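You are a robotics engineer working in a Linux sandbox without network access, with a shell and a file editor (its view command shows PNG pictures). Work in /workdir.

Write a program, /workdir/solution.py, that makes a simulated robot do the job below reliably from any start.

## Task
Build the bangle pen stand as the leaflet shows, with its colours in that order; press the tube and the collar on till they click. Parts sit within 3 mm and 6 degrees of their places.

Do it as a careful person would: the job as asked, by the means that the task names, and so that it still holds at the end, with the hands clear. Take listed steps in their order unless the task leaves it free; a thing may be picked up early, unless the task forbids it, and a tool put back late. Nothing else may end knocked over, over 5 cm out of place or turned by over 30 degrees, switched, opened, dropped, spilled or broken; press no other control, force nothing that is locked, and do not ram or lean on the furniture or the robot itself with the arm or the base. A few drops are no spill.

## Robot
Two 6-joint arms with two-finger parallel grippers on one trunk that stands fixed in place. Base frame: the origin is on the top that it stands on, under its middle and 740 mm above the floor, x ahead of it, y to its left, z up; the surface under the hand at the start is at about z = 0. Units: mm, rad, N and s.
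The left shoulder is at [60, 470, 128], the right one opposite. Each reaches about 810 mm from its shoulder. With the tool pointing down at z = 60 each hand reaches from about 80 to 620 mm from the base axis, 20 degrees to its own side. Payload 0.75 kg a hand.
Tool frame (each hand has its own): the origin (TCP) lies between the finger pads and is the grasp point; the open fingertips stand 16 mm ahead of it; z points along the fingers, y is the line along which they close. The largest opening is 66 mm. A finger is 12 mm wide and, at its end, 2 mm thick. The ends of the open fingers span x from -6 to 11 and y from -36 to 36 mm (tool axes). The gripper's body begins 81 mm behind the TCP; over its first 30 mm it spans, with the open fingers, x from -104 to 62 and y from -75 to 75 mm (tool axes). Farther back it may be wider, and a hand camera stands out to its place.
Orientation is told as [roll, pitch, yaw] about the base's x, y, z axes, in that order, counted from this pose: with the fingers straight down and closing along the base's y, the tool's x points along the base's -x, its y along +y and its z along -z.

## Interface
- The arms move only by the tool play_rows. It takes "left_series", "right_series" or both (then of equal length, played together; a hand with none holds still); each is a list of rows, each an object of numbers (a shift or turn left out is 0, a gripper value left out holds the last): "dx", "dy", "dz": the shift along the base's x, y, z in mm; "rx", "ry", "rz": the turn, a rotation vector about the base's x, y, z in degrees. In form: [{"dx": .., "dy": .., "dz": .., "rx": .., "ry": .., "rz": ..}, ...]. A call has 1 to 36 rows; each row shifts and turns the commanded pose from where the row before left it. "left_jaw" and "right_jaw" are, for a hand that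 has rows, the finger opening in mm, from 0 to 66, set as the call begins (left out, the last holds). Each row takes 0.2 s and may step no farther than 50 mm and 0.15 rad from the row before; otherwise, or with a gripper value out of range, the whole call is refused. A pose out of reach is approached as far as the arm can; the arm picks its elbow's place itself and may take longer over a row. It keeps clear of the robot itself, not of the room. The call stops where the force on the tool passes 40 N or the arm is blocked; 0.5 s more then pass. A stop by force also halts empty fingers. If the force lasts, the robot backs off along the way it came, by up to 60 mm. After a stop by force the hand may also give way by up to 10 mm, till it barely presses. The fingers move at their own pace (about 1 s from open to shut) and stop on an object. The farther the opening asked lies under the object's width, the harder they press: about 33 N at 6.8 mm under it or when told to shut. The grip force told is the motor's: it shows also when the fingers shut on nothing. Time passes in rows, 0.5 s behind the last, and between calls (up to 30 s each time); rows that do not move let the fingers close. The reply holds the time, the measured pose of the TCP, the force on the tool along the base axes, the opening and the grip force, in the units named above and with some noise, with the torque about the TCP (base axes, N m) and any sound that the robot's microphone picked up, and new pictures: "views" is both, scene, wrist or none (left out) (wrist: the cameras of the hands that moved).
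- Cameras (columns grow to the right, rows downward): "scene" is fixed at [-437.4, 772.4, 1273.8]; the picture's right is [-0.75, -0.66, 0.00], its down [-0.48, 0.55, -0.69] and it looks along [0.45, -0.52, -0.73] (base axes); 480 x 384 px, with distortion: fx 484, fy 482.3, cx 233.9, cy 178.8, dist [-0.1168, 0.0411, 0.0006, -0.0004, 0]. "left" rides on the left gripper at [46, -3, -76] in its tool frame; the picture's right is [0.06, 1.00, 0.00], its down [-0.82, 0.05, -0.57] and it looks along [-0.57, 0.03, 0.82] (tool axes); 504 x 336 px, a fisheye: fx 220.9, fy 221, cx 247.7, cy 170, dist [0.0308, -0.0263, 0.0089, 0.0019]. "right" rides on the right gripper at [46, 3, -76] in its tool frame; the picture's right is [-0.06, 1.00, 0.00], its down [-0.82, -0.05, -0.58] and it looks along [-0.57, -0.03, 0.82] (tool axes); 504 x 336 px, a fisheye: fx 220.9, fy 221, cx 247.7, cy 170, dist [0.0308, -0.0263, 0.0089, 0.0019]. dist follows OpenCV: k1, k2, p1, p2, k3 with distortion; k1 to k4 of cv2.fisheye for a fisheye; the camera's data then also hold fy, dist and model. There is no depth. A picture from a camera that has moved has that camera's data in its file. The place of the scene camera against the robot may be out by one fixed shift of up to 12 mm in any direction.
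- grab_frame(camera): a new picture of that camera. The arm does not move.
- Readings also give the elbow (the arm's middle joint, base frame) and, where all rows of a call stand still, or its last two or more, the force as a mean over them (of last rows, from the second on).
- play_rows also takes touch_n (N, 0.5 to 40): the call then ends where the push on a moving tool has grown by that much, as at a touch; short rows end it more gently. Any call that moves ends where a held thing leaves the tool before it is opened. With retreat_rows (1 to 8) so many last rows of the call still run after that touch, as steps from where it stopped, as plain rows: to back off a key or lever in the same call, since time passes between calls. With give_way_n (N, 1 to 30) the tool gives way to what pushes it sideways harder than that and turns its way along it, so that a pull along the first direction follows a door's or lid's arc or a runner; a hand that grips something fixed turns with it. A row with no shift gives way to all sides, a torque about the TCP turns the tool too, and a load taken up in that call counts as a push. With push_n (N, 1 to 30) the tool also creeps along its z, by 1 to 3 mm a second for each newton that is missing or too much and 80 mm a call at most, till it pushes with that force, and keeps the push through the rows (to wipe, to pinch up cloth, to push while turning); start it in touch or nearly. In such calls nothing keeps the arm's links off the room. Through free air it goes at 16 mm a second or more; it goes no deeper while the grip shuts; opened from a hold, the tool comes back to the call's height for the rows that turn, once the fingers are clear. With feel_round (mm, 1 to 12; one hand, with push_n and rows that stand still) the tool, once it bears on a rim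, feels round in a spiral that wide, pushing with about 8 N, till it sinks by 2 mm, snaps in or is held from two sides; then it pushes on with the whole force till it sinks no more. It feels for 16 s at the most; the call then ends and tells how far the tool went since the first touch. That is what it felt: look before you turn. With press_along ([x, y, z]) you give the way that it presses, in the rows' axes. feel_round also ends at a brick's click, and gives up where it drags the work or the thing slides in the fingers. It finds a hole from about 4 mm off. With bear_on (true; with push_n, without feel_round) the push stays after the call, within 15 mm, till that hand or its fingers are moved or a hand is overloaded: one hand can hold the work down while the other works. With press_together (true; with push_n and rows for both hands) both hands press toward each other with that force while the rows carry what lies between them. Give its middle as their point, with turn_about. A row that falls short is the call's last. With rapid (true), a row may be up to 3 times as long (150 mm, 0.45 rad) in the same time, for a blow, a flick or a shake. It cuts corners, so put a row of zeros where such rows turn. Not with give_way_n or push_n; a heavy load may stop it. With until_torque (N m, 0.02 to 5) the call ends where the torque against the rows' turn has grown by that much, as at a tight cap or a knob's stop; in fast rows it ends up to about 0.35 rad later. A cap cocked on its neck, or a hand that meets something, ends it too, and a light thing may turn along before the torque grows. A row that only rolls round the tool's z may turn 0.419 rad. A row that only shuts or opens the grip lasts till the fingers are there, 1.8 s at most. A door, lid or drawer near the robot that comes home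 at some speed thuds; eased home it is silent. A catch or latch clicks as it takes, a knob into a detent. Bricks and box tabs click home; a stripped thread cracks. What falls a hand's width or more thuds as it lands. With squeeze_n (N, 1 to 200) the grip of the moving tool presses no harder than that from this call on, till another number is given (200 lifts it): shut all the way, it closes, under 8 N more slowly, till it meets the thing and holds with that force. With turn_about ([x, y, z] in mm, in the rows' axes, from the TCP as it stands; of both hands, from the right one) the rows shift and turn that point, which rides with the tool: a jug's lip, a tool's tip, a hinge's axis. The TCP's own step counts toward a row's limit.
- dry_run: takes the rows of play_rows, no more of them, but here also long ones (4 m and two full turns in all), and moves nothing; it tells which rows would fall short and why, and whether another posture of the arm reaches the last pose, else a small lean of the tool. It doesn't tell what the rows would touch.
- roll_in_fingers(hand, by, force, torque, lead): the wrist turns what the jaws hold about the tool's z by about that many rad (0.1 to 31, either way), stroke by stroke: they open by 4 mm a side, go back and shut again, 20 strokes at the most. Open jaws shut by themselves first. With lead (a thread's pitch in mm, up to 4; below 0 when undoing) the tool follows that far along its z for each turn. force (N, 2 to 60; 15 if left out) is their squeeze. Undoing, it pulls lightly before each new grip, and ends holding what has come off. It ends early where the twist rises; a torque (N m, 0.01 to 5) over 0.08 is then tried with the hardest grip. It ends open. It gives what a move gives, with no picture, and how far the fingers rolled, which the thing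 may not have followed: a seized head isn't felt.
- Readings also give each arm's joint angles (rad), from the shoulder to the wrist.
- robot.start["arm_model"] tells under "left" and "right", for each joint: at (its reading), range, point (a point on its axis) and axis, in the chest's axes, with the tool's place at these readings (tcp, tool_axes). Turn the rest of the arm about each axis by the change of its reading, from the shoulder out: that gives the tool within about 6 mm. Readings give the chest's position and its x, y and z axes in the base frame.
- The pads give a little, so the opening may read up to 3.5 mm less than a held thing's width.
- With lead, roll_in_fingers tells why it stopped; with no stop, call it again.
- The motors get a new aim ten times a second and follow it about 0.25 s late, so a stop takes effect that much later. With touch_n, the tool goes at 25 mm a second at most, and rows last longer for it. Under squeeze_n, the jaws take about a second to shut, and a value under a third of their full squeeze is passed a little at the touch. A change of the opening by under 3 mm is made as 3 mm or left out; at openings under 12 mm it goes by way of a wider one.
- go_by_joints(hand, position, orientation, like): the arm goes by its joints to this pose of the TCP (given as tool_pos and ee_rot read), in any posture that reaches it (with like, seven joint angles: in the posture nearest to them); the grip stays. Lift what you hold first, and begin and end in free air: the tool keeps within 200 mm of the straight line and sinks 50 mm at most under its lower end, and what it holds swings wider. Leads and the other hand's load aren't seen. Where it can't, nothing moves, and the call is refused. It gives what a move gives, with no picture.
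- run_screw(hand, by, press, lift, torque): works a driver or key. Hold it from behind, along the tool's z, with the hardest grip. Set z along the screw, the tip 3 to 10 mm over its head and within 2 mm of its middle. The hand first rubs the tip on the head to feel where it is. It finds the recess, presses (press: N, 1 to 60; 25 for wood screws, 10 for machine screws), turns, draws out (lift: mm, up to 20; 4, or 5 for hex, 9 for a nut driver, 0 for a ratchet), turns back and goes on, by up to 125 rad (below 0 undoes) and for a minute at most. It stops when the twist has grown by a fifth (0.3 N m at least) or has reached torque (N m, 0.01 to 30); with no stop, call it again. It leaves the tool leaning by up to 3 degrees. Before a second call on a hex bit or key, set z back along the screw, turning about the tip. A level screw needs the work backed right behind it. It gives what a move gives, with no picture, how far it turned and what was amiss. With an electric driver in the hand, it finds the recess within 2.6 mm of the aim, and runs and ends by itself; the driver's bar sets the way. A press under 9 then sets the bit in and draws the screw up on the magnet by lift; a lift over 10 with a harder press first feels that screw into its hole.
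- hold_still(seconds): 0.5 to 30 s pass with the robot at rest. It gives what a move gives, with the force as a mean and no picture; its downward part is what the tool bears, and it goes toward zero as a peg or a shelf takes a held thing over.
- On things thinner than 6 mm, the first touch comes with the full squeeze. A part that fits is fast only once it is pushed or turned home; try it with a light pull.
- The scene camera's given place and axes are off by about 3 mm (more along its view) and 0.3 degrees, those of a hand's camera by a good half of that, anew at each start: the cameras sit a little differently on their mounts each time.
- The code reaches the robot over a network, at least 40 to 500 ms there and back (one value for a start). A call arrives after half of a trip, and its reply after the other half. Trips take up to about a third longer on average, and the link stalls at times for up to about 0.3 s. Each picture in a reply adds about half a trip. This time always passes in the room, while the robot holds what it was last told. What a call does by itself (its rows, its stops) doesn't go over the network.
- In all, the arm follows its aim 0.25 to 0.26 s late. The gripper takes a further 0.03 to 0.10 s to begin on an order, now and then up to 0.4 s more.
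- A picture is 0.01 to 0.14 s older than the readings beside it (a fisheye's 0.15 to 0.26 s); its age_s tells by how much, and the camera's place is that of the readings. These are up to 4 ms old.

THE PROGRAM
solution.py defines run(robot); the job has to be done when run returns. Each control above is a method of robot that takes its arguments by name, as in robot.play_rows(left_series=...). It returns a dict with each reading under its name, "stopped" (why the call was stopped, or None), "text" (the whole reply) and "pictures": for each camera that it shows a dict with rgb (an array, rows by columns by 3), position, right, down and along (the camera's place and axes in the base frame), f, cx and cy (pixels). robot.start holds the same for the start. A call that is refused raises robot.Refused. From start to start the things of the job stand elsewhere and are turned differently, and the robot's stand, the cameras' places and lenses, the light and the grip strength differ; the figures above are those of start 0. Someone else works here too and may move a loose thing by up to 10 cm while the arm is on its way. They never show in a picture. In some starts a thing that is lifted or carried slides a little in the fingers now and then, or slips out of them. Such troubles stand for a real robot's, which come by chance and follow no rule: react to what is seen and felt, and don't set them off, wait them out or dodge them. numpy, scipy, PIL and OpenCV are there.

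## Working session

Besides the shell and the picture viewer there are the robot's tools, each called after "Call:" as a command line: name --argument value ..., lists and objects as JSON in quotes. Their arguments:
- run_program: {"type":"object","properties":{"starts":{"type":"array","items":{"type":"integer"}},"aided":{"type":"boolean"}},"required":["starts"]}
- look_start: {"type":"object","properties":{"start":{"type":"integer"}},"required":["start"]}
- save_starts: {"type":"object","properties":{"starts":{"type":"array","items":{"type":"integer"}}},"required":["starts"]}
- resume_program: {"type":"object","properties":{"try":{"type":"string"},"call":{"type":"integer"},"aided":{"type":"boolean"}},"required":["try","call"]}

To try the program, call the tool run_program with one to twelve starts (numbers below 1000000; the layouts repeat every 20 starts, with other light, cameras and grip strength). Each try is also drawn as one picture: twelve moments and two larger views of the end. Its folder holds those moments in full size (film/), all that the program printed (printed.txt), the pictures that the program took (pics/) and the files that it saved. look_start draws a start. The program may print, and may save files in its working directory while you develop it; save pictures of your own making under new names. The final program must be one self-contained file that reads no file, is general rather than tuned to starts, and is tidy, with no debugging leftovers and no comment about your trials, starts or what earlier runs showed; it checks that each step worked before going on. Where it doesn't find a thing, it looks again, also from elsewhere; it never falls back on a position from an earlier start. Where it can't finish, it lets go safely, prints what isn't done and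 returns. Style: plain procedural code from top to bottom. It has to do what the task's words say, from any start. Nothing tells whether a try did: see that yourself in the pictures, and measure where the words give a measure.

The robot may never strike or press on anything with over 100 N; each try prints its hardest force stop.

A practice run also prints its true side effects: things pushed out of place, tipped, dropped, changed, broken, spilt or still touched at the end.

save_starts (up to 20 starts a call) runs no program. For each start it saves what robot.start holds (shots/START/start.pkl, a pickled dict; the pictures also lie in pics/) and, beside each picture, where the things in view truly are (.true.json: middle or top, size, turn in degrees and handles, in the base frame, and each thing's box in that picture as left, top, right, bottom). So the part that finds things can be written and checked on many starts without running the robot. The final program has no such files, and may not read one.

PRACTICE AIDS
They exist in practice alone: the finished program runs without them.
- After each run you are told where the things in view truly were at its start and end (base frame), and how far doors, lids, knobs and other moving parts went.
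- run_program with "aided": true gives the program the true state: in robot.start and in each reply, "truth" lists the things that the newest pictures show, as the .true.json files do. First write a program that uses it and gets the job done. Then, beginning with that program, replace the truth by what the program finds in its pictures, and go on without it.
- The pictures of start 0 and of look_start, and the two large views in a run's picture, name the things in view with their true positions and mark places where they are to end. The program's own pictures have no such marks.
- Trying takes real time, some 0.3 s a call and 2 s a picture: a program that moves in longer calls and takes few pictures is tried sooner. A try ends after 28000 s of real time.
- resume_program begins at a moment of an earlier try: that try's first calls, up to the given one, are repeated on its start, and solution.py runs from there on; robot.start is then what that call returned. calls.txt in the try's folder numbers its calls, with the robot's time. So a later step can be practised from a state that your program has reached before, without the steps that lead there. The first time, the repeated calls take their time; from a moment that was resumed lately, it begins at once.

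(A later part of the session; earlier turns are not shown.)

```bash
cd /workdir && cat src/p3*.py
```

```text
# ---------------------------------------------------------------- finding the parts

CELL = 2.5
GRID = np.stack(np.meshgrid(np.arange(-20, 600., CELL), np.arange(-440, 441., CELL), [0.], indexing='ij'), -1)[:, :, 0]
ROUND_PARTS = ['foot'] + BANGLES + [SPARE, 'collar']
# Height of a part's middle when it lies on the board.
REST = dict(dict.fromkeys(BANGLES + [SPARE], 19.5), foot=25., collar=17.5, tube=36.5, divider=58.)


def in_view(pic, point):
    return sample(pic['free'], pixels(pic, point + 15 * np.r_[np.eye(3), -np.eye(3)][None])).mean() > .6


def plan_view(pics, name, height):
    """A part's colour on a level plane, as a mean over the pictures, and where they show that plane."""
    colour = count = 0
    for pic in pics:
        key = (height, *pic['pose'][0])
        if pic.get('plan', [None])[0] != key:
            uv = pixels(pic, GRID + Z * height).astype(np.float32)
            near = norm(GRID - pic['pose'][0]) < 1.8 * pic['pose'][0][2] + 60
            pic['plan'] = key, uv, sample(pic['free'], uv) * near
        _, uv, free = pic['plan']
        colour, count = colour + sample(colour_map(pic, name), uv) * free, count + free
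    return colour / np.maximum(count, 1), np.minimum(count, 1)


def window(size):
    """Coordinates of the cells of a square mask that reaches `size` from its middle."""
    cells = int(size / CELL)
    return np.mgrid[-cells:cells + 1, -cells:cells + 1] * CELL


def mean_under(view, mask):
    """The mean colour under a mask at each place of a plan view, and the share of the mask that is in view."""
    mask = (mask / mask.sum()).astype(np.float32)
    colour, free = (cv2.filter2D(image, -1, mask, borderType=cv2.BORDER_CONSTANT) for image in view)
    return colour / np.maximum(free, .05), free


def contrast(view, mask, *surroundings):
    """How much more colour a plan view shows under a mask than under each of some others."""
    colour, free = mean_under(view, mask)
    others = [mean_under(view, around) for around in surroundings]
    return np.min([(colour - other) * share for other, share in others], 0) * (free > .55)


def peaks(w, score, count, least):
    """The best cells of a score over the grid, at least 2 cm apart and in front of the leaflet."""
    score, cells = score * (GRID[..., 0] < (w.parts['foot'][0][0] + 235 if 'foot' in w.parts else np.inf)), []
    while len(cells) < count and score.max() > least:
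        i, k = np.unravel_index(score.argmax(), score.shape)
        cells.append((i, k))
        score[max(i - 8, 0):i + 9, max(k - 8, 0):k + 9] = 0
        least = max(least, .5 * score.max())
    return cells


def rated_fit(pics, name, guess, slack, reaches):
    """Fits a guess to the nearest pictures that show it. The match counts only as far as the rest agrees."""
    if len(pics) > 1:
        pics = sorted((pic for pic in pics if in_view(pic, guess[0])), key=lambda pic: norm(pic['pose'][0] - guess[0]))[:4]
    fit = fit_part(pics, name, guess, slack, reaches)
    fit.match *= fit.view > (.3 if name == 'divider' else .45)
    if name == 'tube' and fit.match:
        fit.match *= .5 + .5 * np.median([tube_likeness(pic, fit.pose) for pic in pics])
    return fit


def best_fit(pics, name, guesses, slack, least=.45, tries=0, good=.8):
    """The best fit from some guesses, or None. Till one is good, it makes so many tries from poses around them."""
    best = max((rated_fit(pics, name, guess, slack, (7, 4, 2)) for guess in guesses), key=lambda fit: fit.match, default=None)
    random = np.random.default_rng(0)
    for k in range(tries):
        if not best or best.match > good:
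            break
        (position, axes), scale = ((guesses[k // 3 % len(guesses)], 1), (best.pose, .5), (best.pose, .15))[k % 3]
        step = random.normal(size=6) * slack * scale
        top = .7 * SIZES[name][1] * axes[:, 2]
        fit = rated_fit(pics, name, (position + step[:3] + top - rot(step[3:]) @ top, rot(step[3:]) @ axes), slack, (14, 8, 4, 2))
        if fit.match > best.match + .03:
            best = fit
    return best if best and best.match > least else None


def round_places(w, pics, name, count, height=18):
    """Where the pictures show a ring or a disc of a part's colour at some height."""
    radii = {'foot': (0, 25, 44, 57), 'collar': (13, 20, 28, 36), 'tube': (0, 0, 22, 31)}
    hole, inner, outer, beyond = radii.get(name, (17, 24, 31, 38))
    radius = np.hypot(*window(beyond + 8))
    view = plan_view(pics, name, height)
    if (view[0] > .3).sum() < 30:
        return []
    score = contrast(view, (radius > inner) & (radius < outer), (radius < hole) * 4. + (radius > beyond) * (radius < beyond + 8))
    return [GRID[cell] + Z * height for cell in peaks(w, score, count, .12)]


def find_round(w, pics, name):
    """A bangle, the collar or the foot, lying flat or tilted where no other round part is."""
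    taken = [pose[0] for other, pose in w.parts.items() if other != name and other in ('foot', 'yellow', 'collar')]
    places = [place for place in round_places(w, pics, name, 5)
              if name not in ('yellow', 'collar') or all(norm(place - other) > 30 for other in taken)]
    fit = best_fit(pics, name, [(place, np.eye(3)) for place in places[:3]], [10, 10, 10, .1, .1, .01], .3)
    return fit and refit_round(pics, name, fit.pose[0])


def refit_round(pics, name, place):
    """The best fit near a place. A part is taken to lie flat unless a tilt fits clearly better."""
    flat = best_fit(pics, name, [(place, np.eye(3))], [6, 6, 6, .005, .005, .005])
    if name == 'foot' or (flat and flat.match > .85):
        return flat
    guesses = [(place, rot(.28 * axis)) for axis in (X, -X, Y, -Y, 0 * Z)]
    tilted = best_fit(pics, name, guesses, [6, 6, 6, .2, .2, .01])
    if tilted and (not flat or (tilted.match > flat.match + .04 and angle(tilted.pose[1][:, 2], Z) > .07)):
        return tilted
    return flat


def lying(heading):
    """Axes of a part that lies with its top toward a heading."""
    return rot(Z * heading) @ rot(Y * np.pi / 2)


def find_tube(w, pics):
    """The tube, lying (a brown band at the end of a pale barrel) or standing (a brown disc high up)."""
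    view = plan_view(pics, 'tube', 58)
    x, y = window(72)
    headings, scores = np.radians(np.arange(0, 360, 12)), []
    for heading in headings:
        along, across = x * np.cos(heading) + y * np.sin(heading), abs(y * np.cos(heading) - x * np.sin(heading))
        barrel = [(along > low) & (along < high) & (across < 15) for low, high in ((-18, -7), (-68, -18))]
        scores.append(contrast(view, (abs(along) < 4) & (across < 13), *barrel))
    scores, guesses = np.array(scores), []
    for cell in peaks(w, scores.max(0), 8, .2):
        axes = lying(headings[scores[:, cell[0], cell[1]].argmax()])
        guesses.append((GRID[cell] + Z * REST['tube'] - 37.5 * axes[:, 2], axes))
    fit = best_fit(pics, 'tube', guesses, [10, 10, 2, .03, .03, .2], .2)
    fits = [fit and refit_tube(w, pics, fit.pose)]
    fits += [refit_tube(w, pics, (place - 42 * Z, np.eye(3))) for place in round_places(w, pics, 'tube', 2, 98)]
    return max((fit for fit in fits if fit and fit.match > .68), key=lambda fit: fit.match, default=None)


def refit_tube(w, pics, pose):
    """The best fit near a pose, trying a lying tube's band at either end. It rests flat unless it clearly doesn't."""
    position, axes = pose
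    if axes[2, 2] > .7:
        return best_fit(pics, 'tube', [pose], [6, 6, 8, .05, .05, .01], .65, 12)
    axes = lying(np.arctan2(axes[1, 2], axes[0, 2]))
    position = np.r_[position[:2], ground(w, position) + LYING['tube']]
    guesses = [(position + axes @ [0, aside, back], rot(Z * turn) @ axes)
               for aside in (0, -6, 6) for back, turn in ((0, 0), (-8, np.pi))]
    flat = best_fit(pics, 'tube', guesses, [6, 6, .7, .01, .01, .15], .55, 36, .75)
    if flat and flat.match > .78:
        return flat
    loose = best_fit(pics, 'tube', [pose] + guesses[:2], [6, 6, 6, .15, .15, .15], .6, 36)
    return loose if loose and (not flat or loose.match > flat.match + .08) else flat


def find_divider(w, pics):
    """The standing divider: its colour at several heights over one place."""
    disc = np.hypot(*window(6)) < 6
    score = np.mean([mean_under(plan_view(pics, 'divider', height), disc)[0] for height in (20, 55, 95)], 0)
    guesses = [(GRID[cell] + Z * REST['divider'], rot(Z * yaw))
               for cell in peaks(w, score, 2, .5) for yaw in np.radians([0, 22, 45, 67])]
    return best_fit(pics, 'divider', guesses, [10, 10, 2, .02, .02, .3])


def seek(w, pics, name):
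    """Seeks a part anywhere in some pictures."""
    return find_tube(w, pics) if name == 'tube' else find_divider(w, pics) if name == 'divider' else find_round(w, pics, name)


def find(w, pics, name):
    fit = seek(w, pics, name)
    if fit:
        note_part(w, name, fit.pose)
    return fit


def note_part(w, name, pose):
    """Notes a part's pose. A round part that has been moved becomes a new landmark."""
    w.parts[name] = pose
    if name in ROUND_PARTS and (name not in w.mark_of or norm(w.marks[w.mark_of[name]].place - pose[0]) > 6):
        w.mark_of[name] = len(w.marks)
        w.marks.append(SimpleNamespace(name=name, place=pose[0]))


# ---------------------------------------------------------------- calibration

ERROR_SIZES = np.array([.017, .009, .007, .05, .035, .05, 1.5, 1.5, 1.5, 7, 4, 2, .003, .003, .003])


def calibrate_camera(w, side):
    """Finds how far the camera sits off its stated place, from the edges of the open fingers."""
    pics = [pic for pic in w.pics if pic['side'] == side]
    pic, shift = pics[-1], np.zeros(3)
    rgb = np.percentile([p['rgb'] for p in pics], 70, 0).astype(np.float32)
    dark = darkness(rgb)
    points = np.linspace(FINGER_EDGES[:, 0], FINGER_EDGES[:, 1], 20, axis=1)[:, 3:-2].reshape(-1, 3) + Y * pic['opening'] / 2
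    tangents = np.repeat(unit(FINGER_EDGES[:, 1] - FINGER_EDGES[:, 0]), 15, 0)
    outward = np.repeat([X, -Y, -Y], 15, 0)
    points, tangents, outward = (np.vstack([v, v * [1, -1, 1]]) @ pic['mount'][1] for v in (points, tangents, outward))
    for reach in (12, 6, 3, 2):
        local = points - (pic['mount'][0] + shift) @ pic['mount'][1]
        uv, normals = edge_pixels(pic['lens'], local, tangents, outward)
        offset, score, _ = seek_edges(rgb, np.ones_like(dark), dark, uv, normals, reach, 0)
        slope = np.array([((project(pic['lens'], local - row / 100) - uv) * normals).sum(1) * 100 for row in pic['mount'][1]]).T
        change = np.zeros(3)
        for _ in range(5):
            weighted = slope.T * 4 * score / (1 + (4 * (slope @ change - offset) / reach) ** 2)
            change = np.linalg.solve(weighted @ slope + np.eye(3) / 4, weighted @ offset - shift / 4)
        shift = shift + change
    w.arms[side].camera_shift = shift


def on_board(w, position, margin):
    return (abs(position[:2] - w.parts['foot'][0][:2] - [40, 0]) < np.array([140, 280]) - margin).all()


def calibrate(w, rounds):
    """Adjusts both arms' errors and the landmarks' places until all sightings agree.

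    A landmark is a round part at one place. `rounds` are the scales at which sightings count as wrong.
    """
    sides = list(w.arms)
    for scale in rounds:
        size = 30 + 3 * len(w.marks)
        weights = np.r_[np.tile(1 / ERROR_SIZES ** 2, 2), np.full(size - 30, 1e-6)]
        pull = np.r_[-weights[:30] * np.concatenate([w.arms[side].errors for side in sides]), np.zeros(size - 30)]
        for k, mark in enumerate(w.marks):
            miss = REST[mark.name] - mark.place[2]
            if mark.name == 'foot' or on_board(w, mark.place, 5):
                weights[32 + 3 * k] = 16 / (1 + (miss / (.6 * scale)) ** 2) ** (1 if mark.name == 'foot' else 2)
                pull[32 + 3 * k] = weights[32 + 3 * k] * miss
        normal = np.diag(weights)
        for pic in w.pics:
            eye, axes = pic['pose'] = camera_pose(w, pic)
            arm = w.arms[pic['side']]
            tool, points, directions = chain(pic['side'], pic['q'] + arm.errors[:6])
            for k, seen in pic['sightings']:
                place = w.marks[k].place
                local, ray, distance = (place - eye) @ axes, unit(seen), norm(seen)
                slope = axes.T @ np.c_[-np.cross(directions, place - points).T, -tool[1], -np.eye(3)]
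                slope = np.c_[slope, np.cross(local, np.eye(3)).T, axes.T]
                along = np.outer(ray, ray)
                whiten = along / (.5 + distance ** 2 / 15000) + (np.eye(3) - along) / (.3 + .001 * distance)
                miss, slope = whiten @ (seen - local), whiten @ slope
                trust = 1 / (1 + miss @ miss / (3 * scale) ** 2) ** 2
                columns = np.r_[15 * sides.index(pic['side']) + np.arange(15), 30 + 3 * k + np.arange(3)]
                normal[np.ix_(columns, columns)] += trust * slope.T @ slope
                pull[columns] += trust * slope.T @ miss
        change = np.linalg.solve(normal, pull)
        for i, side in enumerate(sides):
            w.arms[side].errors += change[15 * i:15 * i + 15]
        for k, mark in enumerate(w.marks):
            mark.place = mark.place + change[30 + 3 * k:33 + 3 * k]
    for pic in w.pics:
        pic['pose'] = camera_pose(w, pic)
    for name, k in w.mark_of.items():
        w.parts[name] = w.marks[k].place, w.parts[name][1]


def add_sightings(w, pic):
    """Measures the landmarks that a picture shows at their places, and gives their names."""
    pic['sightings'] = []
    for name, k in w.mark_of.items():
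        pose = w.parts[name]
        distance = norm(pose[0] - pic['pose'][0])
        if distance < 450 and in_view(pic, pose[0]):
            fit = fit_part([pic], name, pose, [4, 4, 4, .005, .005, .005], (6, 3, 2))
            if fit.view > .55 and fit.match > .55 and norm(fit.pose[0] - pose[0]) < 4 + distance / 40:
                pic['sightings'].append((k, compose(inverse(pic['pose']), fit.pose)[0]))
    return [w.marks[k].name for k, _ in pic['sightings']]


def first_calibration(w):
    """Calibrates from pictures whose places are still centimetres off, each taken by itself."""
    for name in ('foot', 'red', 'green', 'blue', 'pink', SPARE):
        fits = [(pic, best_fit([pic], name, [(place, np.eye(3)) for place in round_places(w, [pic], name, 2)],
                               [25, 25, 25, .1, .1, .01], .55)) for pic in w.pics]
        fits = [(pic, fit.pose) for pic, fit in fits if fit and abs(fit.pose[0][2]) < 70]
        if fits:
            places = np.array([pose[0] for _, pose in fits])
            near = norm(places[:, None] - places) < 50
            note_part(w, name, (np.median(places[near[near.sum(1).argmax()]], 0), np.eye(3)))
            for pic, pose in fits:
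                pic['sightings'].append((w.mark_of[name], compose(inverse(pic['pose']), pose)[0]))
    if 'foot' not in w.parts:
        raise Trouble('the foot is not to be seen')
    calibrate(w, [30, 30, 15, 8, 4, 2])
    w.marks, w.mark_of, w.parts = [], {}, {}
    for name in ROUND_PARTS:
        find(w, w.pics, name)
    for _ in range(2):
        for pic in w.pics:
            add_sightings(w, pic)
        calibrate(w, [3, 1.5, 1, 1])
```

```bash
cd /workdir && cat src/p4*.py src/p5*.py
```

```text
# ---------------------------------------------------------------- motion

STIFFNESS = np.array([150, 360, 190, 50, 50, 10]) * 1000.  # N mm per rad


def lag(q, heading):
    """How far the joints come to rest from their command: friction holds them back, and two of them sag."""
    reach = (rot(Y * q[1]) @ UPPER_ARM)[0] + FOREARM * np.sin(q[1] + q[2])
    friction = np.array([2, .034 * reach, 9, 2, 2.5, 2])
    return (np.array([0, .034 * reach + 1, 14, 0, 0, 0]) - heading * friction) / 1000


def new_arm(side, start):
    """An arm's state: its commanded pose, and its errors (joint zeros, tool shift, base shift, camera turn)."""
    q = joints_for(side, read_pose(start, side))
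    return SimpleNamespace(q=q, command=forward(side, q - lag(q, 0)), offset=np.zeros(6), heading=np.zeros(6),
                           errors=np.zeros(15), camera_shift=np.zeros(3), opening=start[side + '_width'])


def true_pose(w, side, q=None):
    """Where the tool really is at these joint readings."""
    errors = w.arms[side].errors
    position, axes = forward(side, (w.arms[side].q if q is None else q) + errors[:6])
    return position + axes @ errors[6:9] + errors[9:12], axes


def true_joints(w, side, pose):
    """The joint readings at which the tool really is at this pose, or None."""
    errors = w.arms[side].errors
    q = joints_for(side, (pose[0] - pose[1] @ errors[6:9] - errors[9:12], pose[1]))
    return None if q is None else q - errors[:6]


def camera_pose(w, pic):
    arm = w.arms[pic['side']]
    mount = pic['mount'][0] + arm.camera_shift, pic['mount'][1] @ rot(arm.errors[12:])
    return compose(true_pose(w, pic['side'], pic['q']), mount)


def take_reply(w, reply):
    w.reply = reply
    w.clicked |= any(line.startswith('heard') and ('snap' in line or 'click' in line) for line in reply['text'].splitlines())
    for side, arm in w.arms.items():
        q = joints_for(side, read_pose(reply, side))
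        if q is not None:
            arm.heading = np.where(abs(q - arm.q) > .0025, np.sign(q - arm.q), arm.heading)
            arm.q = q
        arm.opening = reply[side + '_width']


def rows_through(poses, step=35, turn_step=.14):
    """Rows that lead from the first of some poses through the others."""
    rows = []
    for a, b in zip(poses, poses[1:]):
        shift, turn = b[0] - a[0], rotvec(b[1] @ a[1].T)
        count = int(max(norm(shift) / step, norm(turn) / turn_step)) + 1
        values = np.r_[shift, np.degrees(turn)] / count
        rows += [dict(zip(('dx', 'dy', 'dz', 'rx', 'ry', 'rz'), values.tolist()))] * count
    return rows


def can_reach(w, side, *poses):
    """Asks the robot whether the arm gets to some true poses in turn without meeting its own body."""
    corners = [w.arms[side].q] + [true_joints(w, side, pose) for pose in poses]
    path = [forward(side, q) for a, b in zip(corners, corners[1:]) for q in np.linspace(a, b, 7)[1:]]
    rows = rows_through([w.arms[side].command] + path, np.inf, np.inf)
    return 'fall short' not in w.robot.dry_run(**{side + '_series': rows})['text']


def play(w, side, path, rest=0, jaw=None, step=35, **options):
    """Plays commanded poses as rows, with `rest` still rows at the end. Tells why it stopped, if it did."""
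    arm = w.arms[side]
    path = [arm.command] + path
    rows, arm.command = rows_through(path, step) + [{}] * rest, path[-1]
    views = options.pop('views', 'none')
    if jaw is not None:
        options[side + '_jaw'] = float(jaw)
    for first in range(0, len(rows), 36):
        options.update({side + '_series': rows[first:first + 36], 'views': views if first + 36 >= len(rows) else 'none'})
        take_reply(w, w.robot.play_rows(**options))
        if w.reply['stopped'] or 'out of reach' in w.reply['text']:
            arm.command = read_pose(w.reply, side)
            break
    return w.reply['stopped']


def joint_path(start, end, size=.07):
    return np.linspace(start, end, int(abs(end - start).max() / size) + 2)[1:]


def follow(w, side, path, **options):
    """Takes the joint readings along a path, leading each joint by its friction and sag."""
    arm = w.arms[side]
    commands, last, heading = [], arm.q, arm.heading
    for q in path:
        heading = np.where(abs(q - last) > .001, np.sign(q - last), heading)
        commands.append(q - lag(q, heading) - arm.offset)
        last = q
    before = arm.q
    stopped = play(w, side, [forward(side, q) for q in commands], **options)
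    if stopped:
        raise Trouble(f'the {side} arm was stopped: {stopped}')
    arm.offset += .4 * np.clip(arm.q - path[-1], -.015, .015) * (abs(arm.q - before) > .01)


def straight(w, side, pose, **options):
    """Moves the tool in a straight line to a true pose."""
    position, axes = true_pose(w, side)
    turn = rotvec(pose[1] @ axes.T)
    shares = np.linspace(0, 1, int(max(norm(pose[0] - position) / 12, norm(turn) / .08)) + 2)[1:]
    path = [true_joints(w, side, (position + t * (pose[0] - position), rot(t * turn) @ axes)) for t in shares]
    if any(q is None for q in path):
        raise Trouble('a place is out of reach')
    follow(w, side, path, **options)


def nudge(w, side, pose, point):
    """A short move, counted from the last command, that takes a point of the tool to where `pose` would put it."""
    arm, axes = w.arms[side], true_pose(w, side)[1]
    q, command = true_joints(w, side, (pose[0] + (pose[1] - axes) @ point, axes)), joints_for(side, arm.command)
    if q is None or command is None:
        raise Trouble('a place is out of reach')
    heading = np.where(abs(q - arm.q) > .0007, np.sign(q - arm.q), arm.heading)
    lead = (lag(q, arm.heading) - lag(q, heading)) * [.7, .7, .7, 0, .5, 0]
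    stopped = play(w, side, [forward(side, command + q - arm.q + lead)], step=2.5)
    arm.heading = heading
    return stopped


def miss(w, side, pose, point):
    """How far a point of the tool is from where `pose` would put it."""
    position, axes = true_pose(w, side)
    return position - pose[0] + (axes - pose[1]) @ point


def backed(pose, way, distance):
    return pose[0] - distance * way, pose[1]


def glide(w, side, pose, point=16 * Z, way=-Z, size=5):
    """Closes in on a pose along a way, in short moves that correct the drift. Gives how far short of it the tool stays."""
    stalled, corrections = 0, 0
    off = miss(w, side, pose, point)
    while stalled < 9 and corrections < 3 and (off @ way < -1.5 or norm(np.cross(off, way)) > 1.3):
        left = -off @ way
        step = size if left > size + 1.5 else max(left, 0)
        stopped = nudge(w, side, backed(pose, way, left - step), point)
        off = miss(w, side, pose, point)
        advance = left + off @ way
        stalled = 9 if stopped else 0 if advance > .6 * step else stalled + step - advance
        corrections += step < 1.5
    return -off @ way


def set_jaw(w, side, opening, **options):
    """Opens or shuts the fingers with the arm at rest, and gives the opening that they come to."""
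    play(w, side, [], rest=2 + int(abs(w.arms[side].opening - opening) / 14), jaw=opening, **options)
    return w.arms[side].opening


def look(w, side):
    """Takes a picture. Of the earlier ones, only what the calibration needs is kept."""
    play(w, side, [], rest=1, views='wrist')
    w.pics = [{key: pic[key] for key in ('side', 'q', 'mount', 'sightings')} for pic in w.pics]
    w.pics.append(read_picture(w, side, w.reply))
    return w.pics[-1]


def raised(pose, height):
    return pose[0] + Z * height, pose[1]


def press(w, side, pose, force, point=(0, 0, 16), **options):
    """Aims at a true pose, and beyond it by just the joints' give under a downward force at a point of the tool."""
    arm, q = w.arms[side], true_joints(w, side, pose)
    if q is None:
        raise Trouble('a place is out of reach')
    (position, axes), points, directions = chain(side, q + arm.errors[:6])
    torque = np.cross(directions, position + axes @ point - points) @ (-force * Z)
    command = q + torque / STIFFNESS - lag(q, np.sign(torque) * (abs(torque) > 300)) - arm.offset
    return play(w, side, [forward(side, command)], step=4, rest=1, **options)


# ---------------------------------------------------------------- room for the arms

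# Radius and half height.
SIZES = dict(dict.fromkeys(BANGLES + [SPARE], (29.5, 7.5)), foot=(53, 13), collar=(29.5, 5.5), tube=(24.5, 42),
             divider=(21.5, 46))
LYING = dict(dict.fromkeys(BANGLES + ['collar'], 29.5), tube=24.5, divider=15.5)  # height of the axis of a part on its side
LEAFLET_LEAN = np.radians(27)


def hand_points(opening):
    """Points on the outside of the fingers, the gripper's body, its camera and the wrist (tool frame)."""
    points = [(x, sign * (opening / 2 + y), 16 - back) for back in (0, 6, 13, 22, 35, 52, 74) for sign in (1, -1)
              for x in (-6 - .35 * back, 0, min(8 + .27 * back, 25)) for y in (.1 * back, 2.2 + .42 * back)]
    points += itertools.product((-45, -12, 22), (-75, -45, -15, 15, 45, 75), (-81, -111))
    points += itertools.product((-104, -75), (-22, 0, 22), (-81, -111))
    points += itertools.product((32, 62), (-24, 0, 24), (-68, -90, -115))
    points += [(50 * np.cos(a), 50 * np.sin(a), z) for a in np.arange(8) * np.pi / 4 for z in (-150, -190, -230)]
    return np.array(points, float)


FINGER_POINTS = 84
WIDE, NARROW = 66, 16
HAND_POINTS = {opening: hand_points(opening) for opening in (WIDE, NARROW)}


def body_points(pose, opening=WIDE):
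    return HAND_POINTS[opening] @ pose[1].T + pose[0]


def part_points(name, pose):
    radius, half = SIZES[name]
    return np.vstack([circle(radius, height, 8)[0] for height in (-half, 0, half)]) @ pose[1].T + pose[0]


def gap_to(points, name, pose):
    local = (points - pose[0]) @ pose[1]
    out, up = np.hypot(local[:, 0], local[:, 1]) - SIZES[name][0], abs(local[:, 2]) - SIZES[name][1]
    return (np.hypot(np.maximum(out, 0), np.maximum(up, 0)) + np.minimum(np.maximum(out, up), 0)).min()


def ground(w, points):
    """Height of the board or the table under some points."""
    return BOARD_TOP * (abs(points[..., :2] - w.parts['foot'][0][:2] - [40, 0]) < [143, 283]).all(-1)


def grounded(w, name, pose):
    """A part's pose, raised if it would lie within the board or the table."""
    (radius, half), rise = SIZES[name], abs(pose[1][2, 2])
    tilted = half * rise + radius * norm(pose[1][:2, 2]) - 1
    lowest = max(ground(w, pose[0]) + half, tilted) if rise > .7 else ground(w, pose[0]) + LYING[name]
    return raised(pose, max(lowest - pose[0][2], 0))


def clearance(w, points, but=()):
    """The least gap from some points to the parts, the robot's mast and shoulders, and the leaflet behind the board."""
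    x, y, z = points.T
    behind = w.parts['foot'][0][0] + 195 - x
    mast = np.hypot(x + .4 * np.maximum(z - 80, 0), y) - np.interp(z, (80, 130), (54, 32))
    shoulders = np.hypot(x - 60, abs(y) - 470) - np.interp(z, (75, 110), (110, 60))
    gaps = [(behind * np.cos(LEAFLET_LEAN) + z * np.sin(LEAFLET_LEAN)).min(), mast.min(), shoulders.min()]
    return min(gaps + [gap_to(points, name, pose) for name, pose in w.parts.items() if name not in but])


def strain(side, q):
    """How awkward a posture is: 0 is easy, and infinite where a joint, the wrist's lock or the elbow's room forbids it."""
    if q is None:
        return np.inf
    margins = np.r_[q - JOINT_LOW, JOINT_HIGH - q, q[2] - .3, q[4] - .2]
    elbow_out = 470 - (300 * np.sin(q[1]) + 59.5 * np.cos(q[1]) - 59.5) * np.sin(q[0])
    if margins.min() < .07 or elbow_out > (550 if side == 'right' else 620):
        return np.inf
    return 60 * (np.maximum(.45 - margins, 0) ** 2).sum() + .5 * abs(q[5]) + abs(q[3])


def strain_at(w, side, *poses):
    return max(strain(side, true_joints(w, side, pose)) for pose in poses)


def other(side):
    return 'left' if side == 'right' else 'right'


def path_is_clear(w, side, path):
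    """Whether the hand, with what it holds, keeps off everything along a joint path."""
    held = w.held.get(side)
    for q in path[1::2]:
        pose = true_pose(w, side, q)
        points = body_points(pose)
        if held:
            points = np.vstack([points, part_points(held.name, compose(pose, held.pose))])
        if clearance(w, points) < 14 or points[:, 2].min() < 35 or strain(side, q) == np.inf:
            return False
    return True


def travel(w, side, pose, **options):
    """Goes to a true pose: straight up, across by the joints at a height where the way is clear, and straight down."""
    start, end = true_pose(w, side), true_joints(w, side, pose)
    if end is None:
        raise Trouble('a place is out of reach')
    near = norm(pose[0] - start[0]) < 60 and norm(rotvec(pose[1] @ start[1].T)) < .6
    for height in (0, 140, 170, 200, 250)[not near:]:
        ends = [[true_joints(w, side, raised(p, up)) for up in np.linspace(0, max(height - p[0][2], 0), 5)] for p in (start, pose)]
        rise, sink = ([q for q in column[1:] if strain(side, q) < np.inf] for column in ends)
        corners = [w.arms[side].q] + rise + ([home_joints(side)] if height > 200 else []) + sink[::-1] + [end]
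        path = np.vstack([joint_path(a, b) for a, b in zip(corners, corners[1:]) if abs(a - b).max() > 1e-6] or [end])
        if path_is_clear(w, side, path[:-1]):
            break
    follow(w, side, path, **options)


def home_joints(side):
    return joints_for(side, (np.array([300, 360 * SIDES[side], 230.]), aim(-.4 * SIDES[side])))


def park(w, side):
    if abs(w.arms[side].q - home_joints(side)).max() > .1:
        travel(w, side, true_pose(w, side, home_joints(side)))


# ---------------------------------------------------------------- choice of grips

def end_grip(name, lean, depth=None):
    """The tool's pose in a part's frame, over its top: across a round part, or on the faces of one vane of the divider."""
    axes = aim(0, lean)
    aside = 13.5 - 8 * lean if name == 'divider' else 0
    depth = depth or GRIP_DEPTH[name] + 4 * lean ** 2
    return Z * depth - X * aside - 15 * axes[:, 2], axes


def turns_of(name):
    """The turns about its axis at which a part may be held, and may end."""
    return np.radians(np.arange(0, 360, 90 if name == 'divider' else 10))


def spun(pose, turn):
    """A pose turned about its own z."""
    return pose[0], pose[1] @ rot(Z * turn)


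def over_foot(w, height, turn=0.):
    return np.r_[w.parts['foot'][0][:2], height], rot(Z * turn)


def plan_placing(w, side, name, grip):
    """The cost of putting a part in its place with this grip, and the part's best turn about the stand's axis."""
    options = []
    for turn in turns_of(name):
        low, high = (compose(over_foot(w, height, turn), grip) for height in (SEAT[name], ABOVE[name]))
        cost = strain_at(w, side, low, high)
        if cost < np.inf:
            points = body_points(low)
            gap = min(clearance(w, points, w.built + [name]), clearance(w, points[FINGER_POINTS:], [name]) + 8)
            options.append((cost + 3 * max(15 - gap, 0) + 100 * (gap < 3), turn))
    return min(options, default=(np.inf, 0.))


def grasp_cost(w, side, name, pose):
    """The cost of taking a part with the tool at `pose`, coming from above. What has been tried costs more."""
    cost = strain_at(w, side, pose, raised(pose, HOVER))
    if cost == np.inf:
        return cost
    points = body_points(pose, NARROW if name == 'divider' else WIDE)
    gap = min(clearance(w, points + Z * up, [name]) for up in (0, HOVER / 2, HOVER))
    low = points[:, 2] - ground(w, points)
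    cost += 15 * sum(norm(pose[0] - tried[0]) < 12 and norm(rotvec(pose[1] @ tried[1].T)) < .35 for tried in w.tried)
    return cost + 2 * max(14 - gap, 0) + 100 * (gap < 2) + 100 * (low.min() < .5 or low[36:].min() < 8)


def plan_top_grasp(w, name):
    """The arm, the grip and the turn about the part's axis for taking an upright part and putting it in its place."""
    options = []
    for lean, side in itertools.product(sorted(np.radians(range(0, 29, 7) if name == 'divider' else range(-49, 50, 7)), key=abs), SIDES):
        if any(option[0] < 25 * abs(lean) for option in options):
            break
        grip = end_grip(name, lean)
        placing = plan_placing(w, side, name, grip)[0]
        if placing < np.inf:
            options += [(placing + 25 * abs(lean) + grasp_cost(w, side, name, compose(spun(w.parts[name], turn), grip)), side,
                         compose(spun(ORIGIN, turn), grip)) for turn in turns_of(name)]
    return cheapest(options, name)


def cheapest(options, name):
    best = min(options, key=lambda option: option[0], default=[np.inf])
    if best[0] >= 100:
        raise Trouble(f'there is no room to take the {name}')
    return best[1:]


def plan_side_grasp(w, name):
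    """The arm and the grip for taking a lying part across its lower half, so that the other hand can take its top."""
    position, axes = w.parts[name]
    heading = np.arctan2(axes[1, 2], axes[0, 2])
    options = []
    for side in SIDES:
        placing = min(plan_placing(w, other(side), name, end_grip(name, lean))[0] + 25 * lean
                      for lean in np.radians([0, 7, 14, 21]))
        for along, lean, roll, cant in itertools.product((-14, -24, -6), np.radians([0, 15, 30, -15]), (0, np.pi),
                                                         np.radians([0, 15, -15, 30, -30])):
            tool = rot(axes[:, 2] * cant) @ aim(heading, lean, roll)
            pose = position + along * axes[:, 2] - 7 * tool[:, 2], tool
            cost = placing + grasp_cost(w, side, name, pose) + abs(along + 14) / 4 + 5 * abs(lean) + 10 * abs(cant) + 5 * (lean < 0)
            options.append((cost, side, compose(inverse(w.parts[name]), pose)))
    return cheapest(options, name)


def plan_handover(w, giver):
    """Where the held part is offered top first, and the other hand's grip on it."""
    held, taker = w.held[giver], other(giver)
    name, turns = held.name, np.radians(np.arange(0, 360, 15))
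    lean = min(np.radians([0, 7, 14, 21]), key=lambda a: plan_placing(w, taker, name, end_grip(name, a))[0] + 25 * a)
    grips = [compose(spun(ORIGIN, turn), end_grip(name, lean)) for turn in turns_of(name)]
    pair_gaps = [norm(body_points(grip)[:, None] - body_points(inverse(held.pose))).min() for grip in grips]
    options = []
    for x, z, heading, rise in itertools.product((220, 280, 340), (130, 170), np.radians([60, 90, 120]), np.radians([15, 35, 55])):
        part = np.array([x, 0., z]), rot(Z * heading * SIDES[taker]) @ rot(Y * (np.pi / 2 - rise))
        giving, turn = min((strain_at(w, giver, compose(spun(part, turn), inverse(held.pose))), turn) for turn in turns)
        if giving == np.inf:
            continue
        part = spun(part, turn)
        backed = part[0] + HOVER * part[1][:, 2], part[1]
        taking, k = min((strain_at(w, taker, compose(part, grip), compose(backed, grip)) + 2 * max(22 - pair_gaps[k], 0), k)
                        for k, grip in enumerate(grips))
        points = np.vstack([body_points(compose(part, inverse(held.pose))), body_points(compose(part, grips[k])),
                            body_points(compose(backed, grips[k])), part_points(name, part)])
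        gap = min(clearance(w, points), points[:, 2].min() - BOARD_TOP)
        options.append((giving + taking + z / 40 + 2 * max(30 - gap, 0) + 100 * (gap < 12), part, grips[k]))
    return cheapest(options, name)


def plan_setting_down(w, side):
    """A free place on the board for the held part."""
    held = w.held[side]
    options = []
    for dx, dy, turn in itertools.product(range(-60, 141, 40), range(-240, 241, 40), np.radians(np.arange(0, 360, 30))):
        axes = rot(Z * turn) @ held.resting
        part = grounded(w, held.name, (over_foot(w, 0)[0] + [dx, dy, 0], axes))
        gap = clearance(w, np.vstack([part[0], part_points(held.name, part)]))
        if gap > 15:
            options.append((grasp_cost(w, side, held.name, compose(part, inverse(held.pose))) + max(60 - gap, 0) / 3, part))
    return cheapest(options, held.name)[0]
```

```bash
cd /workdir && cat src/p6*.py src/p7*.py src/p8*.py
```

```text
# ---------------------------------------------------------------- looking around

# Places of the left tool (the right one mirrors them): x, y, z, then heading, lean and roll in degrees.
SURVEY = [(320, 250, 220, 10, 20, 20), (330, 290, 190, -50, 0, -30), (210, 300, 220, 25, -22, 0), (170, 230, 200, -35, -12, 0),
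          (200, 60, 200, -85, -10, 0), (330, 40, 200, -35, 15, 0), (300, 150, 190, -130, -15, 0)]


def survey_pose(side, view):
    x, y, z, heading, lean, roll = view
    s = SIDES[side]
    return np.array([x, s * y, z]), aim(*np.radians([s * heading, lean, s * roll]))


def survey(w):
    """Looks over the board with both hands, calibrates them and finds the parts."""
    replies = [(side, w.reply) for side in SIDES]
    follow(w, 'right', joint_path(w.arms['right'].q, home_joints('right')))
    for side in SIDES:
        for view in SURVEY:
            follow(w, side, joint_path(w.arms[side].q, joints_for(side, survey_pose(side, view))), rest=2, views='wrist')
            replies.append((side, w.reply))
        follow(w, side, joint_path(w.arms[side].q, home_joints(side)))
    w.pics = [read_picture(w, side, reply) for side, reply in replies]
    for side in SIDES:
        calibrate_camera(w, side)
    w.pics = [read_picture(w, side, reply) for side, reply in replies]
    first_calibration(w)
    for name in ('tube', 'divider'):
        find(w, w.pics, name)


def held_part(w, side):
    """Name and pose of the part in a hand."""
    held = w.held[side]
    return held.name, compose(true_pose(w, side), held.pose)


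def refit(w, pic, name):
    """Fits a loose part near its noted place."""
    position, axes = w.parts[name]
    if name in ROUND_PARTS:
        return refit_round([pic], name, position)
    if name == 'tube':
        return refit_tube(w, [pic], w.parts[name])
    return best_fit([pic], name, [w.parts[name]], [6, 6, 2, .02, .02, .15])


def observe(w, side):
    """Takes a picture, refines the calibration with it, and notes loose parts that have been moved into its view."""
    pic = look(w, side)
    scene = hidden(pic, [held_part(w, hand) for hand in w.held] + [(name, w.parts[name]) for name in w.built[1:]])
    confirmed = add_sightings(w, scene)
    pic['sightings'] = scene['sightings']
    calibrate(w, [2, 1, 1])
    scene['pose'] = pic['pose']
    for name in set(ROUND_PARTS + ['divider']) - set(confirmed + w.built + [held.name for held in w.held.values()]):
        if name == 'divider' and name in w.parts and refit(w, scene, name):
            continue
        fit = seek(w, [scene], name)
        if fit and fit.match > .7 and fit.view > .7 and angle(pic['pose'][0] - fit.pose[0], Z) < 1:
            if norm(fit.pose[0] - w.parts.get(name, fit.pose)[0]) < 150:
                note_part(w, name, fit.pose)
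    return pic, scene


def look_at(w, point, distance=150):
    """Takes a picture of a point from above it, with the hand that gets there more easily; None if neither does."""
    options = []
    for side, lean, back in itertools.product(SIDES, np.radians([0, 15, 30, 45]), (0, 50)):
        toward = unit((point - shoulder(side)) * [1, 1, 0])
        axes = aim(np.arctan2(toward[1], toward[0]), lean)
        pose = point - back * toward - distance * axes[:, 2], axes
        gap = clearance(w, body_points(pose))
        options.append((strain_at(w, side, pose) + 10 * lean + back / 10 + max(40 - gap, 0) + 100 * (gap < 15), side, pose))
    cost, side, pose = min(options, key=lambda option: option[0])
    if cost < 100:
        park(w, other(side))
        travel(w, side, pose, rest=2, jaw=WIDE)
        return observe(w, side)[1]


def search(w, name, near):
    """Looks for a part over the board and around it, beginning near to where it was."""
    places = [over_foot(w, 30)[0] + [x, y, 0] for x in (-190, -80, 30, 140) for y in (-360, -240, -120, 0, 120, 240, 360)]
    for place in [np.r_[near[:2], 30]] + sorted(places, key=lambda place: norm(place - near)):
        scene = look_at(w, place, 170)
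        if scene and find(w, [scene], name):
            return
    raise Trouble(f'the {name} is not to be seen')


def measure_held(w, side):
    """Takes a picture and measures how the part sits in the hand; raises Trouble if it is gone."""
    held = w.held[side]
    pic, scene = observe(w, side)
    view = dict(pic, pose=compose(inverse(true_pose(w, side)), pic['pose']))
    slack = [4, .7, 4, .03, .15, .03] if held.name == 'divider' else [4, 1, 4, .06, .15, .1]
    gripped = held.name == 'divider' or w.arms[side].opening > 40
    best = gripped and best_fit([view], held.name, [held.pose], slack, .45, 120, .8 if held.name in ('tube', 'divider') else .6)
    if not best or norm(best.pose[0] - held.pose[0]) > 25:
        raise Trouble(f'the {held.name} is not in the hand')
    held.pose = best.pose
    return scene


def stand_axis(w, scene):
    """Where a picture shows the middle of the foot, which has some play between its pegs."""
    place = w.parts['foot'][0]
    foot = fit_part([scene], 'foot', w.parts['foot'], [3, 3, .7, .005, .005, .005], (6, 3, 2))
    if foot.view > .4 and foot.match > .55:
        place = foot.pose[0]
    return place[:2]


# ---------------------------------------------------------------- handling the parts

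def forget(w, name):
    """Drops a part from the known ones, keeping only where to look for it first."""
    w.mark_of.pop(name, None)
    if name in w.parts:
        w.last_seen[name] = w.parts.pop(name)[0]


def close_on(w, side, name, pose, resting=np.eye(3)):
    """Shuts the fingers on a part that is at `pose`; `resting` is how it may be set down with this grip."""
    opening = set_jaw(w, side, 0, squeeze_n=SQUEEZE[name])
    if name != 'divider' and abs(opening + 1 - 2 * SIZES[name][0]) > 4:
        raise Trouble(f'the fingers have missed the {name}')
    position, axes = compose(inverse(true_pose(w, side)), pose)
    w.held[side] = SimpleNamespace(name=name, pose=(position * [1, 0, 1], axes), resting=resting)


def let_go(w, side, way, distance, opening=WIDE):
    """Takes the strain off the arm, opens the fingers and draws the hand back against the way it came."""
    arm = w.arms[side]
    play(w, side, [forward(side, arm.q - lag(arm.q, 0) - arm.offset)], step=3)
    set_jaw(w, side, opening)
    w.held.pop(side, None)
    straight(w, side, backed(true_pose(w, side), way, distance))


def reach_for(w, side, name, grip):
    """Brings the open hand round a loose part, looking twice on the way.

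    Gives the part's pose, or None if it has moved or the arm can't get there.
    """
    planned = pose = w.parts[name]
    way = -pose[1][:, 2] if pose[1][2, 2] > .7 else -Z
    w.tried.append(compose(pose, grip))
    park(w, other(side))
    if not can_reach(w, side, raised(w.tried[-1], HOVER), w.tried[-1]):
        return None
    travel(w, side, backed(w.tried[-1], way, HOVER), rest=2, jaw=WIDE)
    for distance in (22, None):
        scene = observe(w, side)[1]
        fit = refit(w, scene, name)
        if not fit:
            forget(w, name)
            find(w, [scene], name)
            return None
        pose = grounded(w, name, fit.pose)
        if norm(pose[0] - planned[0]) > 8 or norm(rotvec(pose[1] @ planned[1].T)) > .2:
            note_part(w, name, pose)
            return None
        if distance:
            straight(w, side, backed(compose(pose, grip), way, distance), rest=2)
    if name == 'divider':
        set_jaw(w, side, NARROW)
    if glide(w, side, compose(pose, grip), way=way, size=6) > 4:
        raise Trouble(f'something stops the fingers above the {name}')
    return pose


def hand_over(w, giver):
    """Offers the held part top first, and takes it with the other hand."""
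    taker, name = other(giver), w.held[giver].name
    part, grip = plan_handover(w, giver)
    travel(w, giver, compose(part, inverse(w.held[giver].pose)), rest=2)
    measure_held(w, giver)
    part = held_part(w, giver)[1]
    way = -part[1][:, 2]
    travel(w, taker, backed(compose(part, grip), way, HOVER), rest=2, jaw=WIDE)
    for distance in (30, None):
        fit = best_fit([observe(w, taker)[0]], name, [part], [3, 3, 3, .02, .02, .02], .6, 45)
        if fit and norm(fit.pose[0] - part[0]) < 10 and angle(fit.pose[1][:, 2], -way) < .1:
            part, way = fit.pose, -fit.pose[1][:, 2]
        if distance:
            straight(w, taker, backed(compose(part, grip), way, distance), rest=2)
    glide(w, taker, compose(part, grip), way=way, size=8)
    close_on(w, taker, name, part)
    let_go(w, giver, true_pose(w, giver)[1][:, 2], 55)
    measure_held(w, taker)
    park(w, giver)
    return taker


def pick_up(w, name):
    """Takes a loose part, and gives the arm that then holds it by its top."""
    for _ in range(12):
        if name not in w.parts:
            search(w, name, w.last_seen.get(name, w.parts['foot'][0]))
        w.parts[name] = grounded(w, name, w.parts[name])
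        upright = w.parts[name][1][2, 2] > .7
        side, grip = plan_top_grasp(w, name) if upright else plan_side_grasp(w, name)
        pose = reach_for(w, side, name, grip)
        if pose:
            close_on(w, side, name, pose, np.eye(3) if upright else pose[1])
            forget(w, name)
            straight(w, side, raised(true_pose(w, side), HOVER), rest=2)
            measure_held(w, side)
            return side if upright else hand_over(w, side)
    raise Trouble(f'the {name} cannot be taken')


def put_on(w, side, name):
    """Lowers the held part into its place on the stand, and lets go."""
    held = w.held[side]
    cost, turn = plan_placing(w, side, name, inverse(held.pose))
    if cost >= 100:
        raise Trouble(f'the {name} is held awkwardly')
    centre = w.parts['foot'][0][:2]

    def tool_for(height):
        return compose((np.r_[centre, height], rot(Z * turn)), inverse(held.pose))

    def lower_to(height, size):
        glide(w, side, tool_for(height), held.pose[0] - SIZES[name][1] * held.pose[1][:, 2], size=size)

    travel(w, side, tool_for(ABOVE[name]), rest=2)
    for attempt in range(8):
        centre = stand_axis(w, measure_held(w, side))
        if norm(rotvec(tool_for(0)[1] @ true_pose(w, side)[1].T)) > .025:
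            straight(w, side, tool_for(ENTRY[name] + 17), rest=2)
        lower_to(ENTRY[name] + 10, 6)
        centre = stand_axis(w, measure_held(w, side))
        if angle(held_part(w, side)[1][1][:, 2], Z) > .05 and attempt < 2:
            continue
        lower_to(max(ENTRY[name] - 10, SEAT[name]), 4)
        measure_held(w, side)
        position, axes = held_part(w, side)[1]
        if w.clicked or (position[2] < ENTRY[name] - 3.5 and axes[2, 2] > .98):
            break
        straight(w, side, raised(true_pose(w, side), ENTRY[name] + 18 - position[2]), rest=2)
    else:
        raise Trouble(f'the {name} does not go on')
    centre = w.parts['foot'][0][:2]
    glide(w, side, tool_for(SEAT[name] + 8), size=12)
    glide(w, side, tool_for(SEAT[name] - .5))
    if name == 'divider':
        let_go(w, side, rot(Z * turn) @ unit(X - 3 * Z), 50, NARROW)
    else:
        let_go(w, side, -Z, ABOVE[name] - SEAT[name])


def press_home(w, name):
    """Presses the tube or the collar with the fingertips, harder and harder, till it clicks."""
    depth, opening = {'tube': (28, 22), 'collar': (5.5, 46)}[name]
    options = [(plan_placing(w, side, name, end_grip(name, lean, depth)), side, lean)
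               for side in SIDES for lean in np.radians([0, 7, 14])]
    (_, turn), side, lean = min(options, key=lambda option: option[0][0] + 25 * option[2])
    grip = end_grip(name, lean, depth)
    park(w, other(side))
    travel(w, side, compose(over_foot(w, ABOVE[name], turn), grip), rest=2, jaw=WIDE)
    pose = compose((np.r_[stand_axis(w, observe(w, side)[1]), SEAT[name]], rot(Z * turn)), grip)
    set_jaw(w, side, opening, squeeze_n=200)
    glide(w, side, raised(pose, -2))
    for force in (8, 16, 24, 32):
        height = miss(w, side, pose, 16 * Z)[2]
        if w.clicked or height < -8 or press(w, side, raised(pose, height), force):
            break
    if name == 'tube':
        set_jaw(w, side, 6)
    straight(w, side, raised(pose, 45))


def set_down(w, side):
    """Puts the held part on a free place of the board."""
    held = w.held[side]
    part = plan_setting_down(w, side)
    pose = compose(part, inverse(held.pose))
    travel(w, side, raised(pose, 25), rest=2)
    glide(w, side, pose)
    let_go(w, side, -Z, HOVER, NARROW if held.name == 'divider' else WIDE)
    note_part(w, held.name, part)


def free_hands(w):
    """After a mishap: sets down what a hand still holds, opens the fingers and lifts them clear."""
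    for side in sorted(SIDES, key=lambda side: side in w.held):
        try:
            if side in w.held:
                measure_held(w, side)
                straight(w, side, raised(true_pose(w, side), max(200 - true_pose(w, side)[0][2], 0)))
                set_down(w, side)
        except Trouble:
            name, pose = held_part(w, side)
            w.last_seen[name] = pose[0]
            del w.held[side]
        if w.arms[side].opening < WIDE - 3 or true_pose(w, side)[0][2] < 150:
            set_jaw(w, side, WIDE)
            straight(w, side, raised(true_pose(w, side), max(160 - true_pose(w, side)[0][2], 0)))


# ---------------------------------------------------------------- the job

def view_stand(w, side):
    """A picture of the stand from aslant."""
    toward = unit((w.parts['foot'][0] - shoulder(side)) * [1, 1, 0])
    pose = over_foot(w, 160)[0] - 70 * toward, aim(np.arctan2(toward[1], toward[0]), .1)
    park(w, other(side))
    travel(w, side, pose, rest=2, jaw=WIDE)
    return observe(w, side)


def is_in_place(w, side, name):
    """Looks whether a part sits in its place on the stand."""
    pic, scene = view_stand(w, side)
    seat = np.r_[stand_axis(w, scene), SEAT[name]], np.eye(3)
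    if name in BANGLES:
        colours = seen_at(pic, colour_map(pic, name), facing(pic, seat, 28, (1, 4, 7), .2))
        return colours.sum() > .35 * len(colours)
    fit = fit_part([pic], name, seat, [2, 2, 4, .03, .03, .1], (6, 3, 2), DIVIDER_TOP if name == 'divider' else None)
    return fit.match > .45 and norm(fit.pose[0] - seat[0]) < 7 and angle(fit.pose[1][:, 2], Z) < .12


def add_part(w, name):
    """Gets a part into its place, and begins afresh when that goes wrong."""
    w.clicked, w.tried = False, []
    for _ in range(6):
        side = 'left' if w.parts['foot'][0][1] > 0 else 'right'
        try:
            side = pick_up(w, name)
            put_on(w, side, name)
        except Trouble as trouble:
            print(f'{name}: {trouble}')
            forget(w, name)
            free_hands(w)
        if is_in_place(w, side, name) or (name not in w.parts and is_in_place(w, other(side), name)):
            forget(w, name)
            w.parts[name] = over_foot(w, SEAT[name])
            w.built.append(name)
            break
    else:
        raise Trouble(f'the {name} is not in its place')
    for _ in range(3):
        if name in ('tube', 'collar') and not w.clicked:
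            press_home(w, name)
    if name in ('tube', 'collar') and not w.clicked:
        raise Trouble(f'the {name} has not clicked')


def run(robot):
    w = SimpleNamespace(robot=robot, reply=robot.start, arms={side: new_arm(side, robot.start) for side in SIDES},
                        pics=[], marks=[], mark_of={}, parts={}, last_seen={}, tried=[], held={}, built=['foot'],
                        clicked=False)
    todo = ['tube'] + BANGLES + ['divider', 'collar']
    try:
        survey(w)
        while todo:
            add_part(w, todo[0])
            todo.pop(0)
    except (Trouble, robot.Refused) as trouble:
        print(f'Stopped: {trouble}. Not done: {", ".join(todo)}.')
        free_hands(w)
    for side in SIDES:
        park(w, side)
```

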